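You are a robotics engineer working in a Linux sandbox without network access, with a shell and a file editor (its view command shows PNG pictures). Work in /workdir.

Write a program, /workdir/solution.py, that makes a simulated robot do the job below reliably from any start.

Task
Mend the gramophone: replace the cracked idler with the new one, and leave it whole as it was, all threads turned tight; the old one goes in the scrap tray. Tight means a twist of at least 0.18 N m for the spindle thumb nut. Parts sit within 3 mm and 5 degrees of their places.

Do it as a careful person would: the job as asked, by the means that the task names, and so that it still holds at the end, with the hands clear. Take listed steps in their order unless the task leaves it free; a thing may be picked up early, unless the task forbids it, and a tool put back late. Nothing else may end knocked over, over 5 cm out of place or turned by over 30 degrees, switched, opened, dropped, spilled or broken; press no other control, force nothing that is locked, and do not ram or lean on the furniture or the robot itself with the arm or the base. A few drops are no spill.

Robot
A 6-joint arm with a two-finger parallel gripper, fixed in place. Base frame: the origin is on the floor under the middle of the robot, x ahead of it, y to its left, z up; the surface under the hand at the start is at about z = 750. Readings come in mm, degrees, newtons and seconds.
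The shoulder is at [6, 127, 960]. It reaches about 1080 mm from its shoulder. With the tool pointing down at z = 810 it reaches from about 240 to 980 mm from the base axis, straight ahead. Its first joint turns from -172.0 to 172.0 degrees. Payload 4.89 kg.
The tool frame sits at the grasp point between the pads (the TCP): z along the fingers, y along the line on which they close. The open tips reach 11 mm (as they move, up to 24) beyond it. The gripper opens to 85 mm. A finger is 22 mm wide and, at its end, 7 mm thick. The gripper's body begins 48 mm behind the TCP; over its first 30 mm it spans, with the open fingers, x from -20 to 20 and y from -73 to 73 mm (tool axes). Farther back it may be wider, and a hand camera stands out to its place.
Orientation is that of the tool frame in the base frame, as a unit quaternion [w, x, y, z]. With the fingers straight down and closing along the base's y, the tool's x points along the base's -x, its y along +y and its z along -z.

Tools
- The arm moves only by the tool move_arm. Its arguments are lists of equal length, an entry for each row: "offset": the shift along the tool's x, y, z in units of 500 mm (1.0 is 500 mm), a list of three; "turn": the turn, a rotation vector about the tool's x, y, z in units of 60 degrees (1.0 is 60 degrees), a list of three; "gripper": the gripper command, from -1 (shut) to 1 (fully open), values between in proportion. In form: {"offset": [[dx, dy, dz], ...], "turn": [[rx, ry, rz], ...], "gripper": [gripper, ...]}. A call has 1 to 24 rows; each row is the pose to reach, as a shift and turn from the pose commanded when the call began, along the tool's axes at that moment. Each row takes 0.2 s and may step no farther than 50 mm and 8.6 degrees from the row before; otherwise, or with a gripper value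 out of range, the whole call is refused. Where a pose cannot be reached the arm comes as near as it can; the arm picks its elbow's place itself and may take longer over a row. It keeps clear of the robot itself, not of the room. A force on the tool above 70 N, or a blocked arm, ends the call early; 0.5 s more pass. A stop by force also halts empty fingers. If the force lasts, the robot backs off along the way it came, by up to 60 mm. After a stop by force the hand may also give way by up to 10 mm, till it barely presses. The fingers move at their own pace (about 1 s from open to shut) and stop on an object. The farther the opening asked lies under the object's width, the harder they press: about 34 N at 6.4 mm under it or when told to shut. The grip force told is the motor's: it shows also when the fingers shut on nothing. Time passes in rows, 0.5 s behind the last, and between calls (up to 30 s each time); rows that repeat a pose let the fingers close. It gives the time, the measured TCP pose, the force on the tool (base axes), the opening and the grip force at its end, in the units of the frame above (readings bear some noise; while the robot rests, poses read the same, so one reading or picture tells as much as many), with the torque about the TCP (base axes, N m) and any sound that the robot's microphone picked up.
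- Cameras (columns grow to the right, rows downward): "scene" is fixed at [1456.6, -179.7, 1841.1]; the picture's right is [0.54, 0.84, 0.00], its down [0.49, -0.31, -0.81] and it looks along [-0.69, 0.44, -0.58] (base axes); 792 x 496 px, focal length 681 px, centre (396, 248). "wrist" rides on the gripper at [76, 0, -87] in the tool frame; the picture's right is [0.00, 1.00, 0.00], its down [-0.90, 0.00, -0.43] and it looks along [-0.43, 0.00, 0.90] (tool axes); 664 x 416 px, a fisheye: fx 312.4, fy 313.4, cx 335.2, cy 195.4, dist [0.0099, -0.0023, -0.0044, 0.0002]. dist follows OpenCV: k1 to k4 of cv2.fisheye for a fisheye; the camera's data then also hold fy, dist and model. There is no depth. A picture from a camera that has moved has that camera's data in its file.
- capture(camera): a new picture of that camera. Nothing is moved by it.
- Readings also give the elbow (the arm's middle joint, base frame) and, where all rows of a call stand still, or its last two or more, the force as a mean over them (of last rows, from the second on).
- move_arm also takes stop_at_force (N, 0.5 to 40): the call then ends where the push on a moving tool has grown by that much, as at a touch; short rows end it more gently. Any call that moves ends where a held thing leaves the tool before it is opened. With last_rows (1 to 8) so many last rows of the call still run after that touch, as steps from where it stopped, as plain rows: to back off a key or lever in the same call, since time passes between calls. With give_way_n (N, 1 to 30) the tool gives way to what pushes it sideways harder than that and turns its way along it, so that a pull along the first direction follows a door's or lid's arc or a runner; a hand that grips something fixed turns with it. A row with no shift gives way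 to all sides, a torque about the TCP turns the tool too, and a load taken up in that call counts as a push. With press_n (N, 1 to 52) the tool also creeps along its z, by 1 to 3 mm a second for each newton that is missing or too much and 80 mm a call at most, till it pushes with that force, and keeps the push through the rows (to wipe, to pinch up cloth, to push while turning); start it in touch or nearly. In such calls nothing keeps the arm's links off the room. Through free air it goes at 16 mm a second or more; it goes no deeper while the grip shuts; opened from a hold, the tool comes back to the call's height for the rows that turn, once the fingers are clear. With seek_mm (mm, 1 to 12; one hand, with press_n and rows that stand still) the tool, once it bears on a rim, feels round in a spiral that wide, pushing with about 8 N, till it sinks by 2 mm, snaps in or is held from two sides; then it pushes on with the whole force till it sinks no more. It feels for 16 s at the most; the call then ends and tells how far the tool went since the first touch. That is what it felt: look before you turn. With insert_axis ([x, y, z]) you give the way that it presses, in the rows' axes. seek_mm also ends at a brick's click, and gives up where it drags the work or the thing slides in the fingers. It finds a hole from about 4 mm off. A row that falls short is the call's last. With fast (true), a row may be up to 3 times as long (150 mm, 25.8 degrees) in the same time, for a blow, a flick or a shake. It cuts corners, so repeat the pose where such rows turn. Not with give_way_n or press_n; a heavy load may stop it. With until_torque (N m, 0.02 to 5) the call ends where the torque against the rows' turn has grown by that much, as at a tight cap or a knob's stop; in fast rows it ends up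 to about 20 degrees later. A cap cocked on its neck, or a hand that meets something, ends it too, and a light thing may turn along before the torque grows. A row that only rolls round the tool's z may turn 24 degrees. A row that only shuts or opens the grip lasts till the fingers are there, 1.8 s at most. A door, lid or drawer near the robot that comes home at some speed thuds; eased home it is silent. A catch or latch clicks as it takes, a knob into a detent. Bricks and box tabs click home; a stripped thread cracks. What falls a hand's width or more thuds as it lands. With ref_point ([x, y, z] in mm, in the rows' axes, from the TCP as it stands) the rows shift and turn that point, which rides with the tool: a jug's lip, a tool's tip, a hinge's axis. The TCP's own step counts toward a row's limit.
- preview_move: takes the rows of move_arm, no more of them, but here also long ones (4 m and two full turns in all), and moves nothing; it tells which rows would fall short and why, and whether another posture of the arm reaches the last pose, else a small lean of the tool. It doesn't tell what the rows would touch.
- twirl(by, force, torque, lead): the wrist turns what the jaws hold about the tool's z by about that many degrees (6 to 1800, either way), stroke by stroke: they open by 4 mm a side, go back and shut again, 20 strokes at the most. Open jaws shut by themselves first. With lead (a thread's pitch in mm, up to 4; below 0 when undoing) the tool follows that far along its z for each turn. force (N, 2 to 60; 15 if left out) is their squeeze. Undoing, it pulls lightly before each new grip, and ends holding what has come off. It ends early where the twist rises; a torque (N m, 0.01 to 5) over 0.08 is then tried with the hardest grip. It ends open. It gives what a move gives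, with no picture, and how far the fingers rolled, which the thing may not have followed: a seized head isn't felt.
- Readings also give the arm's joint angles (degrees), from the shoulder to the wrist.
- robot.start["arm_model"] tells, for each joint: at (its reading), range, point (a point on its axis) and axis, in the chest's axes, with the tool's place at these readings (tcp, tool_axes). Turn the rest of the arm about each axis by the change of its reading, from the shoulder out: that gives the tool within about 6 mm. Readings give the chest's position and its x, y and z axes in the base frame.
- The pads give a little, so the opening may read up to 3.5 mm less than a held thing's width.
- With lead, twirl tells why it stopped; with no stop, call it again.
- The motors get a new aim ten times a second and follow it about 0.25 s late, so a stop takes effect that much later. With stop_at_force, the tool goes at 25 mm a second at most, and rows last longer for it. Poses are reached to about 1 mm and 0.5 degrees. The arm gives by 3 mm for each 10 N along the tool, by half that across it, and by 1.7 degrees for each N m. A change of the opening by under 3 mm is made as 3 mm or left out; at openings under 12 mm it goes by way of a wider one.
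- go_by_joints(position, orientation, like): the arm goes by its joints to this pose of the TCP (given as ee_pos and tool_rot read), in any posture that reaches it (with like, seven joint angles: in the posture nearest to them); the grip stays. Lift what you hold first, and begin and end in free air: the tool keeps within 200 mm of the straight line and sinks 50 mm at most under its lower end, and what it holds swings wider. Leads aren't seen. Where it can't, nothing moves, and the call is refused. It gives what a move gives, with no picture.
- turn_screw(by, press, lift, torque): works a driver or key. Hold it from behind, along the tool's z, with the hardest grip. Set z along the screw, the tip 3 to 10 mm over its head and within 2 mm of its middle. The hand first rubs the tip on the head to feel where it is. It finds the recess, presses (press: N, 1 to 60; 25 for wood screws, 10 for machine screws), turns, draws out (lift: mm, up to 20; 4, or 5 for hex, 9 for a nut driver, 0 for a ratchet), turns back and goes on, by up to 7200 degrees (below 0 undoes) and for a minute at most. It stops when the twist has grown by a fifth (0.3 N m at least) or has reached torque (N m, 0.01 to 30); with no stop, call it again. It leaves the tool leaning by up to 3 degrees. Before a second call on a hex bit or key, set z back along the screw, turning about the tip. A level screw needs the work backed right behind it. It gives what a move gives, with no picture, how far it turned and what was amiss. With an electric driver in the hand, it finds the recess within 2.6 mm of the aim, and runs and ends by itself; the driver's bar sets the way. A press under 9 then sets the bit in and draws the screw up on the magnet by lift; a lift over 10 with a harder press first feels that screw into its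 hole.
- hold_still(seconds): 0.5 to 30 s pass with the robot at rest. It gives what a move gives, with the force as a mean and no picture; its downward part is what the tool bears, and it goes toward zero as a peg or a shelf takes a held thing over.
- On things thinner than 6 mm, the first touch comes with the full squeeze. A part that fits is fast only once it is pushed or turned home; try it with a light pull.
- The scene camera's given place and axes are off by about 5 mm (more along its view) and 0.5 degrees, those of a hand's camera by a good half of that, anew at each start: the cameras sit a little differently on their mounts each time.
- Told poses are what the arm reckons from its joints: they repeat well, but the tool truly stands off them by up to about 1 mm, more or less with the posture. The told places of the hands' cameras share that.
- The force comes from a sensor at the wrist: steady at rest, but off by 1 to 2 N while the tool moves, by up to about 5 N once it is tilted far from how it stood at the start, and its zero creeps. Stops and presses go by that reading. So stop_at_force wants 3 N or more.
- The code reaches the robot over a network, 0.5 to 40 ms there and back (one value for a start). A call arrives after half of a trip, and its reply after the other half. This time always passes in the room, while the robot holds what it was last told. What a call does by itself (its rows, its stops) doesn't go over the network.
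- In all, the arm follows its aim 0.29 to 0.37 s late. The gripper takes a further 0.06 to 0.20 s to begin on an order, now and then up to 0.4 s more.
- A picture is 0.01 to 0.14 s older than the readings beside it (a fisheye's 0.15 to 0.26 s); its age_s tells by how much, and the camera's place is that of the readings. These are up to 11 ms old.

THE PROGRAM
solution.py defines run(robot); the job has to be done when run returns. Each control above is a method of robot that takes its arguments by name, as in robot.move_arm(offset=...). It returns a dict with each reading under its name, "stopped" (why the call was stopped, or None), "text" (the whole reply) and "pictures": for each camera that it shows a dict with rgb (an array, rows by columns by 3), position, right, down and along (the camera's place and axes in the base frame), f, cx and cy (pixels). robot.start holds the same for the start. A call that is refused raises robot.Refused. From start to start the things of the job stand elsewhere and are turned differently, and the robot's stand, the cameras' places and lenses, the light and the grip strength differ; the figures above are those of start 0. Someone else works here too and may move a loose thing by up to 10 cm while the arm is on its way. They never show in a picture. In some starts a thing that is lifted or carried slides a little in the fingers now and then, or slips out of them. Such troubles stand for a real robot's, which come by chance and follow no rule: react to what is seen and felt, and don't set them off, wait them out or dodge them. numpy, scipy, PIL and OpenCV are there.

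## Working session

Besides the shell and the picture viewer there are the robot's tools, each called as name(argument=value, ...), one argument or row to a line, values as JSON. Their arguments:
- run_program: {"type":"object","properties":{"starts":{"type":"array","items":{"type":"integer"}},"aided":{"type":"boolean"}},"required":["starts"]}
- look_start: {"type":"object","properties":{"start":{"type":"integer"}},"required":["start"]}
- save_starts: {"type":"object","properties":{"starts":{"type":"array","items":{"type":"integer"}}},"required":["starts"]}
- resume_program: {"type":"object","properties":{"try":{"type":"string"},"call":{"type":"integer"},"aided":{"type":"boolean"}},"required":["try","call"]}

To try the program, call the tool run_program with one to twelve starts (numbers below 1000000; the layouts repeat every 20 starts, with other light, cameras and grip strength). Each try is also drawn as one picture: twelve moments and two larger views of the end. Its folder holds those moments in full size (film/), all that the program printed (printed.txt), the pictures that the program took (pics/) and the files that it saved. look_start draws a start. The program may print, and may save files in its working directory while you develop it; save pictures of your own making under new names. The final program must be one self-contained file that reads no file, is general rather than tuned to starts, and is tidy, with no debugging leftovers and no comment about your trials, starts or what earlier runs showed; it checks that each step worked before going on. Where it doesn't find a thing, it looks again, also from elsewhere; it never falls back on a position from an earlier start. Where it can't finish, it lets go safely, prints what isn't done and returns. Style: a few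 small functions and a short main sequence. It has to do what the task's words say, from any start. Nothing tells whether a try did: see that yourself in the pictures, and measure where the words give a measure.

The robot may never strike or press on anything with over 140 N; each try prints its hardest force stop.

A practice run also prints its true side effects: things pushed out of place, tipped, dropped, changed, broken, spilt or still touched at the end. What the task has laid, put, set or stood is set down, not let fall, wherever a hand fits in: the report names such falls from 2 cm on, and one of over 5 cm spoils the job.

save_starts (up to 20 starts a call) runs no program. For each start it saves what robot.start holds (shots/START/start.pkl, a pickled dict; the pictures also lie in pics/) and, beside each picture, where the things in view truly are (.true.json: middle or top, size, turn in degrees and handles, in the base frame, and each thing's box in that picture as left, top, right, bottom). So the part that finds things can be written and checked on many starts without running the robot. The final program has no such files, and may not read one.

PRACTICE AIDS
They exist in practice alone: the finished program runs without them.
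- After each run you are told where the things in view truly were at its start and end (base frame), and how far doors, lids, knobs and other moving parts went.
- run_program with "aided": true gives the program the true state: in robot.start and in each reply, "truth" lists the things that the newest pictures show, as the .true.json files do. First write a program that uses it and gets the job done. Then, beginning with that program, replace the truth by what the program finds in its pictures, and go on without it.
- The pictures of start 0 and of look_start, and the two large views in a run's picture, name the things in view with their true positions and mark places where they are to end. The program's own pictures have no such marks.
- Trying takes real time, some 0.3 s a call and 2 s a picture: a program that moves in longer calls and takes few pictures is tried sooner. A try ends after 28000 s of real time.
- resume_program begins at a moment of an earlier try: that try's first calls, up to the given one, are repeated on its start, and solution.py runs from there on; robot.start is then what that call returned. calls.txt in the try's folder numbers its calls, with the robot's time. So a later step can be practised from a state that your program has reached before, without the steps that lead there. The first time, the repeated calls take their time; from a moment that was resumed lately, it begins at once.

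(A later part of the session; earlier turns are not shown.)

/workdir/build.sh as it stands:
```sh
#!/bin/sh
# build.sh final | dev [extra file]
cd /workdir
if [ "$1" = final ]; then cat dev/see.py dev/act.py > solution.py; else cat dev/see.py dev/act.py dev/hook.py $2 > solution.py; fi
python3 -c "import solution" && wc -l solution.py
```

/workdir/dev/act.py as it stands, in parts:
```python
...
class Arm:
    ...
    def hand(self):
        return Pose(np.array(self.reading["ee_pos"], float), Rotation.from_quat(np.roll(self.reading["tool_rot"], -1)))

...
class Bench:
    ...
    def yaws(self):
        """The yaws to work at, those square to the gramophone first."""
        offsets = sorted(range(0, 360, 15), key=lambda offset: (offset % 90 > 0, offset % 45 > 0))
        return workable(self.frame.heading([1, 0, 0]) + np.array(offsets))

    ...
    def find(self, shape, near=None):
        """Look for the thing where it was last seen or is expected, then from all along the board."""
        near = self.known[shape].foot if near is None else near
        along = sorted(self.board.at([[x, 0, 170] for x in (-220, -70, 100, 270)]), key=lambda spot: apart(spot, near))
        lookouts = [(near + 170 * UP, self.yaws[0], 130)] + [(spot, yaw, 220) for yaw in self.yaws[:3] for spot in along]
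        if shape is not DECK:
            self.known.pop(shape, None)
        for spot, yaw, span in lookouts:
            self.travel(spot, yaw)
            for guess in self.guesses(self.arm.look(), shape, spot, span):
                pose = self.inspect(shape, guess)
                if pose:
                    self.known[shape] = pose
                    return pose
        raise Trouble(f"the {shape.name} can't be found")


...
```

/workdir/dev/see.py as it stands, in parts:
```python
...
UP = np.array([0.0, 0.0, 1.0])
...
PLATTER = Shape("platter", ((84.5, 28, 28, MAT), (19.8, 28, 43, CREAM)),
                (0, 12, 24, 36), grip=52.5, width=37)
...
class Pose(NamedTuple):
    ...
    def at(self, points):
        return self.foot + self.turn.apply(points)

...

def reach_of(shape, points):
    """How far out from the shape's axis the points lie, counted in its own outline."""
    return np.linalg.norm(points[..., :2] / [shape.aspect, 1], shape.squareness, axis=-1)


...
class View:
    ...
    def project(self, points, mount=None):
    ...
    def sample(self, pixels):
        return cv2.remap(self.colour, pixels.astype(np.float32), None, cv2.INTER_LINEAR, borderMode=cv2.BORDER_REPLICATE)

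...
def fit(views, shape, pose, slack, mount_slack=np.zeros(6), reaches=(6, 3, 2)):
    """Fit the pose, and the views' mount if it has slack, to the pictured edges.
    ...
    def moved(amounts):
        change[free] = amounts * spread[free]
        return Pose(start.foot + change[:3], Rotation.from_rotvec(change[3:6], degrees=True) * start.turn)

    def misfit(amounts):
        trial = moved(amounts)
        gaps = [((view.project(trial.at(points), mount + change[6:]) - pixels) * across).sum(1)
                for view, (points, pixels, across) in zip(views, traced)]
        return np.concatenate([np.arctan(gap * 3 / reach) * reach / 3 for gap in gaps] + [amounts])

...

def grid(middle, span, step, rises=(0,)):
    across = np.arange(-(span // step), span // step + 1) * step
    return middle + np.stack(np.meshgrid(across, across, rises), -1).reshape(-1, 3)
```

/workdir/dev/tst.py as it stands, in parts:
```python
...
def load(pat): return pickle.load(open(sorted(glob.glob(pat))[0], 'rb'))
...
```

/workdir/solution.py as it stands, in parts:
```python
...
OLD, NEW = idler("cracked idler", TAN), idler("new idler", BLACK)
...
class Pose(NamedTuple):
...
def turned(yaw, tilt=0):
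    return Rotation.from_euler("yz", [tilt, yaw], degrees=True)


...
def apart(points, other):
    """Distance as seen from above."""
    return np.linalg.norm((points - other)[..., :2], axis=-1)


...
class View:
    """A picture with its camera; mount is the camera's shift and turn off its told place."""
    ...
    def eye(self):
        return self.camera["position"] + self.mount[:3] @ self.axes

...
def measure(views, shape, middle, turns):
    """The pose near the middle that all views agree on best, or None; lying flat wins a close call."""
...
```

```bash
cd /workdir && python3 - <<'E'
s=open('dev/see.py').read()
s=s.replace('''        return cv2.remap(self.colour, pixels.astype(np.float32), None, cv2.INTER_LINEAR, borderMode=cv2.BORDER_REPLICATE)''','''        pixels = pixels.astype(np.float32)
        return cv2.remap(self.colour, pixels, None, cv2.INTER_LINEAR, borderMode=cv2.BORDER_REPLICATE)''')
s=s.replace('''        trial = moved(amounts)
        gaps = [((view.project(trial.at(points), mount + change[6:]) - pixels) * across).sum(1)''','''        shifted = moved(amounts)
        gaps = [((view.project(shifted.at(points), mount + change[6:]) - pixels) * across).sum(1)''')
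s=s.replace('''def grid(middle, span, step, rises=(0,)):
    across = np.arange(-(span // step), span // step + 1) * step
    return middle + np.stack(np.meshgrid(across, across, rises), -1).reshape(-1, 3)
''','').rstrip()+'\n'
s=s.replace('''def reach_of(shape, points):''','''def grid(middle, span, step, rises=(0,)):
    across = np.arange(-(span // step), span // step + 1) * step
    return middle + np.stack(np.meshgrid(across, across, rises), -1).reshape(-1, 3)


def reach_of(shape, points):''')
open('dev/see.py','w').write(s)
s=open('dev/act.py').read()
s=s.replace('''        lookouts = [(near + 170 * UP, self.yaws[0], 130)] + [(spot, yaw, 220) for yaw in self.yaws[:3] for spot in along]
''','''        lookouts = [(near + 170 * UP, self.yaws[0], 130)]
        lookouts += [(spot, yaw, 220) for yaw in self.yaws[:3] for spot in along]
''')
open('dev/act.py','w').write(s)
E
./build.sh final; awk 'length>120{print FILENAME": "FNR": "length}' solution.py; md5sum solution.py; cp solution.py dev/final_a.py
```

```text
815 solution.py
74373b21e5a06a1846857a5d2705c85c  solution.py
```

run_program(
  starts=[100,121,142,163,184,205,226,247,268,289],
)

```text
start 100: the program ran to its end; ended at 897 s after 280 calls; force stops 0; side effects: none; picture: runs/033_start100/film.png
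truly, at the start (base frame, mm): gramophone middle [255.0, 530.0, 819.0], turned -9.0 degrees; new idler middle [451.0, 570.0, 771.0], turned -9.0 degrees; gramophone platter middle [225.0, 535.0, 843.0], turned -9.0 degrees; spindle thumb nut middle [225.0, 535.0, 872.0], turned -9.0 degrees; scrap top [480.0, 433.0, 765.0], turned -9.0 degrees; nutcracker lever middle [-200.0, 758.0, 946.0], turned to -95.0 degrees (shut -95.0, open 0.0); nutcracker middle [-200.0, 635.0, 784.0], turned 0.0 degrees; cherry stoner plunger middle [-390.0, 620.0, 937.0], slid to -0.0 (shut 0.0, open 34.0); cherry stoner middle [-390.0, 630.0, 822.0], turned 0.0 degrees
truly, at the end (base frame, mm): gramophone middle [255.0, 530.0, 819.0], turned -9.0 degrees; gramophone platter middle [225.0, 535.0, 843.0], turned -10.0 degrees; spindle thumb nut middle [225.0, 535.0, 872.0], turned -119.0 degrees; cracked idler middle [481.0, 436.0, 775.0], turned -9.0 degrees; scrap top [480.0, 433.0, 765.0], turned -9.0 degrees; repair board middle [317.0, 540.0, 755.0], turned -9.0 degrees; scrap tray middle [480.0, 433.0, 770.0], turned -9.0 degrees; gramophone leaflet middle [375.0, 868.0, 883.0], turned -3.0 degrees; masa ball middle [101.0, 851.0, 783.0]
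truly, parts that move: nutcracker lever turns from -95 (shut) to 0 (open) degrees: -95 at the start, -95 to -95 on the way, -95 at the end; cherry stoner plunger slides from 0 (shut) to 34 (open) mm: -0 at the start, -0 to -0 on the way, -0 at the end
The gramophone is mended.

start 121: the program ran to its end; ended at 943 s after 283 calls; force stops 0; side effects: none; picture: runs/033_start121/film.png
truly, at the start (base frame, mm): gramophone middle [111.0, 599.0, 819.0], turned -7.0 degrees; new idler middle [306.0, 645.0, 771.0], turned -7.0 degrees; gramophone platter middle [81.0, 603.0, 843.0], turned -7.0 degrees; spindle thumb nut middle [81.0, 603.0, 872.0], turned -7.0 degrees; scrap top [340.0, 510.0, 765.0], turned -7.0 degrees; nutcracker lever middle [-300.0, 808.0, 946.0], turned to -95.0 degrees (shut -95.0, open 0.0)
truly, at the end (base frame, mm): gramophone middle [111.0, 599.0, 819.0], turned -7.0 degrees; gramophone platter middle [81.0, 603.0, 843.0], turned -7.0 degrees; spindle thumb nut middle [81.0, 603.0, 872.0], turned -70.0 degrees; cracked idler middle [339.0, 507.0, 775.0], turned -7.0 degrees; scrap top [340.0, 510.0, 765.0], turned -7.0 degrees; repair board middle [173.0, 611.0, 755.0], turned -7.0 degrees; scrap tray middle [340.0, 510.0, 770.0], turned -7.0 degrees; masa ball middle [1.0, 901.0, 783.0]; gramophone leaflet middle [277.0, 929.0, 883.0], turned -1.0 degrees; nutcracker lever middle [-300.0, 808.0, 946.0], turned to -95.0 degrees (shut -95.0, open 0.0)
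truly, parts that move: nutcracker lever turns from -95 (shut) to 0 (open) degrees: -95 at the start, -95 to -95 on the way, -95 at the end; cherry stoner plunger slides from 0 (shut) to 34 (open) mm: -0 at the start, -0 to -0 on the way, -0 at the end
The gramophone is mended.

start 142: the program ran to its end; ended at 1104 s after 305 calls; force stops 0; side effects: none; picture: runs/033_start142/film.png
truly, at the start (base frame, mm): gramophone middle [424.0, 598.0, 819.0], turned 4.0 degrees; new idler middle [607.0, 680.0, 771.0], turned 4.0 degrees; gramophone platter middle [394.0, 596.0, 843.0], turned 4.0 degrees; spindle thumb nut middle [394.0, 596.0, 872.0], turned 4.0 degrees; scrap top [665.0, 554.0, 765.0], turned 4.0 degrees; repair board middle [482.0, 622.0, 755.0], turned 4.0 degrees; scrap tray middle [665.0, 554.0, 770.0], turned 4.0 degrees
truly, at the end (base frame, mm): gramophone middle [423.0, 597.0, 819.0], turned 4.0 degrees; gramophone platter middle [393.0, 595.0, 843.0], turned 4.0 degrees; spindle thumb nut middle [393.0, 595.0, 872.0], turned -62.0 degrees; cracked idler middle [665.0, 551.0, 775.0], turned 3.0 degrees; scrap top [665.0, 553.0, 765.0], turned 4.0 degrees; repair board middle [482.0, 621.0, 755.0], turned 4.0 degrees; scrap tray middle [665.0, 553.0, 770.0], turned 4.0 degrees; gramophone leaflet middle [477.0, 948.0, 883.0], turned -2.0 degrees
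truly, parts that move: nutcracker lever turns from -95 (shut) to 0 (open) degrees: -95 at the start, -95 to -95 on the way, -95 at the end
Starting the step again: the nut is still on its thread.
The gramophone is mended.

start 163: the program ran to its end; ended at 875 s after 279 calls; force stops 0; side effects: none; picture: runs/033_start163/film.png
truly, at the start (base frame, mm): gramophone middle [151.0, 480.0, 819.0], turned -4.0 degrees; new idler middle [343.0, 538.0, 771.0], turned -4.0 degrees; gramophone platter middle [121.0, 482.0, 843.0], turned -4.0 degrees; spindle thumb nut middle [121.0, 482.0, 872.0], turned -4.0 degrees; scrap top [384.0, 405.0, 765.0], turned -4.0 degrees; scrap tray middle [384.0, 405.0, 770.0], turned -4.0 degrees; repair board middle [212.0, 496.0, 755.0], turned -4.0 degrees; gramophone leaflet middle [280.0, 776.0, 883.0], turned -1.0 degrees
truly, at the end (base frame, mm): gramophone middle [151.0, 480.0, 819.0], turned -4.0 degrees; gramophone platter middle [121.0, 482.0, 843.0], turned -4.0 degrees; spindle thumb nut middle [121.0, 482.0, 872.0], turned -117.0 degrees; cracked idler middle [384.0, 402.0, 775.0], turned -3.0 degrees; scrap top [384.0, 405.0, 765.0], turned -4.0 degrees; repair board middle [212.0, 496.0, 755.0], turned -4.0 degrees; scrap tray middle [384.0, 405.0, 770.0], turned -4.0 degrees; gramophone leaflet middle [280.0, 776.0, 883.0], turned -1.0 degrees; masa ball middle [1.0, 801.0, 783.0]
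truly, parts that move: nutcracker lever turns from -95 (shut) to 0 (open) degrees: -95 at the start, -95 to -95 on the way, -95 at the end
The gramophone is mended.

start 184: the program ran to its end; ended at 898 s after 281 calls; force stops 0; side effects: none; picture: runs/033_start184/film.png
truly, at the start (base frame, mm): gramophone middle [377.0, 559.0, 819.0], turned -2.0 degrees; new idler middle [567.0, 621.0, 771.0], turned -2.0 degrees; gramophone platter middle [347.0, 560.0, 843.0], turned -2.0 degrees; spindle thumb nut middle [347.0, 560.0, 872.0], turned -2.0 degrees; scrap top [612.0, 489.0, 765.0], turned -2.0 degrees; repair board middle [437.0, 576.0, 755.0], turned -2.0 degrees; scrap tray middle [612.0, 489.0, 770.0], turned -2.0 degrees
truly, at the end (base frame, mm): gramophone middle [376.0, 559.0, 819.0], turned -2.0 degrees; gramophone platter middle [346.0, 560.0, 843.0], turned -2.0 degrees; spindle thumb nut middle [346.0, 560.0, 872.0], turned 22.0 degrees; cracked idler middle [611.0, 489.0, 775.0], turned -2.0 degrees; scrap top [612.0, 489.0, 765.0], turned -2.0 degrees; repair board middle [437.0, 576.0, 755.0], turned -2.0 degrees; scrap tray middle [612.0, 489.0, 770.0], turned -2.0 degrees; gramophone leaflet middle [472.0, 924.0, 883.0], turned -1.0 degrees; masa ball middle [201.0, 901.0, 783.0]
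truly, parts that move: nutcracker lever turns from -95 (shut) to 0 (open) degrees: -95 at the start, -95 to -95 on the way, -95 at the end; cherry stoner plunger slides from 0 (shut) to 34 (open) mm: -0 at the start, -0 to -0 on the way, -0 at the end
The gramophone is mended.

start 205: the program ran to its end; ended at 916 s after 283 calls; force stops 0; side effects: none; picture: runs/033_start205/film.png
truly, at the start (base frame, mm): gramophone middle [278.0, 538.0, 819.0], turned -6.0 degrees; new idler middle [472.0, 589.0, 771.0], turned -6.0 degrees; gramophone platter middle [248.0, 541.0, 843.0], turned -6.0 degrees; spindle thumb nut middle [248.0, 541.0, 872.0], turned -5.0 degrees; scrap top [509.0, 455.0, 765.0], turned -6.0 degrees; nutcracker lever middle [-200.0, 808.0, 946.0], turned to -95.0 degrees (shut -95.0, open 0.0); cherry stoner plunger middle [-390.0, 670.0, 937.0], slid to -0.0 (shut 0.0, open 34.0); nutcracker middle [-200.0, 685.0, 784.0], turned 0.0 degrees; cherry stoner middle [-390.0, 680.0, 822.0], turned 0.0 degrees
truly, at the end (base frame, mm): gramophone middle [278.0, 537.0, 819.0], turned -5.0 degrees; gramophone platter middle [248.0, 540.0, 843.0], turned -5.0 degrees; spindle thumb nut middle [248.0, 540.0, 872.0], turned -113.0 degrees; cracked idler middle [509.0, 453.0, 775.0], turned -6.0 degrees; scrap top [509.0, 455.0, 765.0], turned -6.0 degrees; repair board middle [340.0, 552.0, 755.0], turned -6.0 degrees; scrap tray middle [509.0, 455.0, 770.0], turned -6.0 degrees; gramophone leaflet middle [378.0, 869.0, 883.0], turned 1.0 degrees
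truly, parts that move: nutcracker lever turns from -95 (shut) to 0 (open) degrees: -95 at the start, -95 to -95 on the way, -95 at the end; cherry stoner plunger slides from 0 (shut) to 34 (open) mm: -0 at the start, -0 to -0 on the way, -0 at the end
The gramophone is mended.

start 226: the program ran to its end; ended at 938 s after 295 calls; force stops 0; side effects: none; picture: runs/033_start226/film.png
truly, at the start (base frame, mm): gramophone middle [275.0, 638.0, 819.0], turned -11.0 degrees; new idler middle [472.0, 672.0, 771.0], turned -11.0 degrees; gramophone platter middle [245.0, 644.0, 843.0], turned -11.0 degrees; spindle thumb nut middle [245.0, 644.0, 872.0], turned -11.0 degrees; scrap top [497.0, 535.0, 765.0], turned -11.0 degrees; repair board middle [337.0, 647.0, 755.0], turned -11.0 degrees
truly, at the end (base frame, mm): gramophone middle [275.0, 638.0, 819.0], turned -11.0 degrees; gramophone platter middle [246.0, 644.0, 843.0], turned -10.0 degrees; spindle thumb nut middle [245.0, 644.0, 872.0], turned 64.0 degrees; cracked idler middle [498.0, 534.0, 775.0], turned -11.0 degrees; scrap top [497.0, 535.0, 765.0], turned -11.0 degrees; repair board middle [337.0, 647.0, 755.0], turned -11.0 degrees; scrap tray middle [497.0, 535.0, 770.0], turned -11.0 degrees; masa ball middle [151.0, 1001.0, 783.0]; gramophone leaflet middle [426.0, 1013.0, 883.0], turned -1.0 degrees
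truly, parts that move: nutcracker lever turns from -95 (shut) to 0 (open) degrees: -95 at the start, -95 to -95 on the way, -95 at the end; cherry stoner plunger slides from 0 (shut) to 34 (open) mm: -0 at the start, -0 to -0 on the way, -0 at the end
Starting the step again: the platter slipped out of the fingers.
The gramophone is mended.

start 247: the program ran to its end; ended at 974 s after 296 calls; force stops 0; side effects: none; picture: runs/033_start247/film.png
truly, at the start (base frame, mm): gramophone middle [385.0, 537.0, 819.0], turned 5.0 degrees; new idler middle [565.0, 625.0, 771.0], turned 5.0 degrees; gramophone platter middle [355.0, 535.0, 843.0], turned 5.0 degrees; spindle thumb nut middle [355.0, 535.0, 872.0], turned 5.0 degrees; scrap top [627.0, 500.0, 765.0], turned 5.0 degrees; repair board middle [442.0, 563.0, 755.0], turned 5.0 degrees
truly, at the end (base frame, mm): gramophone middle [384.0, 537.0, 819.0], turned 5.0 degrees; gramophone platter middle [355.0, 534.0, 843.0], turned 5.0 degrees; spindle thumb nut middle [355.0, 534.0, 872.0], turned 145.0 degrees; cracked idler middle [627.0, 498.0, 775.0], turned 5.0 degrees; scrap top [627.0, 500.0, 765.0], turned 5.0 degrees; repair board middle [442.0, 563.0, 755.0], turned 5.0 degrees; scrap tray middle [627.0, 500.0, 770.0], turned 5.0 degrees; gramophone leaflet middle [426.0, 884.0, 883.0], turned -2.0 degrees
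truly, parts that move: nutcracker lever turns from -95 (shut) to 0 (open) degrees: -95 at the start, -95 to -95 on the way, -95 at the end
Starting the step again: the thumb nut slipped out of the fingers.
The gramophone is mended.

start 268: the program ran to its end; ended at 901 s after 279 calls; force stops 0; side effects: none; picture: runs/033_start268/film.png
truly, at the start (base frame, mm): gramophone middle [271.0, 483.0, 819.0], turned 8.0 degrees; new idler middle [447.0, 579.0, 771.0], turned 8.0 degrees; gramophone platter middle [241.0, 479.0, 843.0], turned 8.0 degrees; spindle thumb nut middle [241.0, 479.0, 872.0], turned 8.0 degrees; scrap top [515.0, 457.0, 765.0], turned 8.0 degrees; nutcracker lever middle [-200.0, 758.0, 946.0], turned to -95.0 degrees (shut -95.0, open 0.0); repair board middle [327.0, 511.0, 755.0], turned 8.0 degrees; nutcracker middle [-200.0, 635.0, 784.0], turned 0.0 degrees
truly, at the end (base frame, mm): gramophone middle [270.0, 483.0, 819.0], turned 8.0 degrees; gramophone platter middle [240.0, 478.0, 843.0], turned 8.0 degrees; spindle thumb nut middle [241.0, 478.0, 872.0], turned 34.0 degrees; cracked idler middle [515.0, 456.0, 775.0], turned 8.0 degrees; scrap top [515.0, 457.0, 765.0], turned 8.0 degrees; repair board middle [327.0, 511.0, 755.0], turned 8.0 degrees; scrap tray middle [515.0, 457.0, 770.0], turned 8.0 degrees; gramophone leaflet middle [370.0, 855.0, 883.0], turned 0.0 degrees
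truly, parts that move: nutcracker lever turns from -95 (shut) to 0 (open) degrees: -95 at the start, -95 to -95 on the way, -95 at the end; cherry stoner plunger slides from 0 (shut) to 34 (open) mm: -0 at the start, -0 to -0 on the way, -0 at the end
The gramophone is mended.

start 289: the program ran to its end; ended at 883 s after 280 calls; force stops 0; side effects: none; picture: runs/033_start289/film.png
truly, at the start (base frame, mm): gramophone middle [205.0, 424.0, 819.0], turned -15.0 degrees; new idler middle [404.0, 442.0, 771.0], turned -15.0 degrees; gramophone platter middle [176.0, 432.0, 843.0], turned -15.0 degrees; spindle thumb nut middle [176.0, 432.0, 872.0], turned -15.0 degrees; scrap top [418.0, 303.0, 765.0], turned -15.0 degrees; repair board middle [268.0, 428.0, 755.0], turned -15.0 degrees; gramophone leaflet middle [326.0, 786.0, 883.0], turned 4.0 degrees; masa ball middle [51.0, 801.0, 783.0]
truly, at the end (base frame, mm): gramophone middle [205.0, 424.0, 819.0], turned -15.0 degrees; gramophone platter middle [175.0, 432.0, 843.0], turned -15.0 degrees; spindle thumb nut middle [176.0, 432.0, 872.0], turned -130.0 degrees; cracked idler middle [417.0, 303.0, 775.0], turned -15.0 degrees; scrap top [418.0, 303.0, 765.0], turned -15.0 degrees; repair board middle [268.0, 428.0, 755.0], turned -15.0 degrees; scrap tray middle [418.0, 303.0, 770.0], turned -15.0 degrees; gramophone leaflet middle [326.0, 786.0, 883.0], turned 4.0 degrees
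truly, parts that move: nutcracker lever turns from -95 (shut) to 0 (open) degrees: -95 at the start, -95 to -95 on the way, -95 at the end; cherry stoner plunger slides from 0 (shut) to 34 (open) mm: -0 at the start, -0 to -0 on the way, -0 at the end
The gramophone is mended.
```

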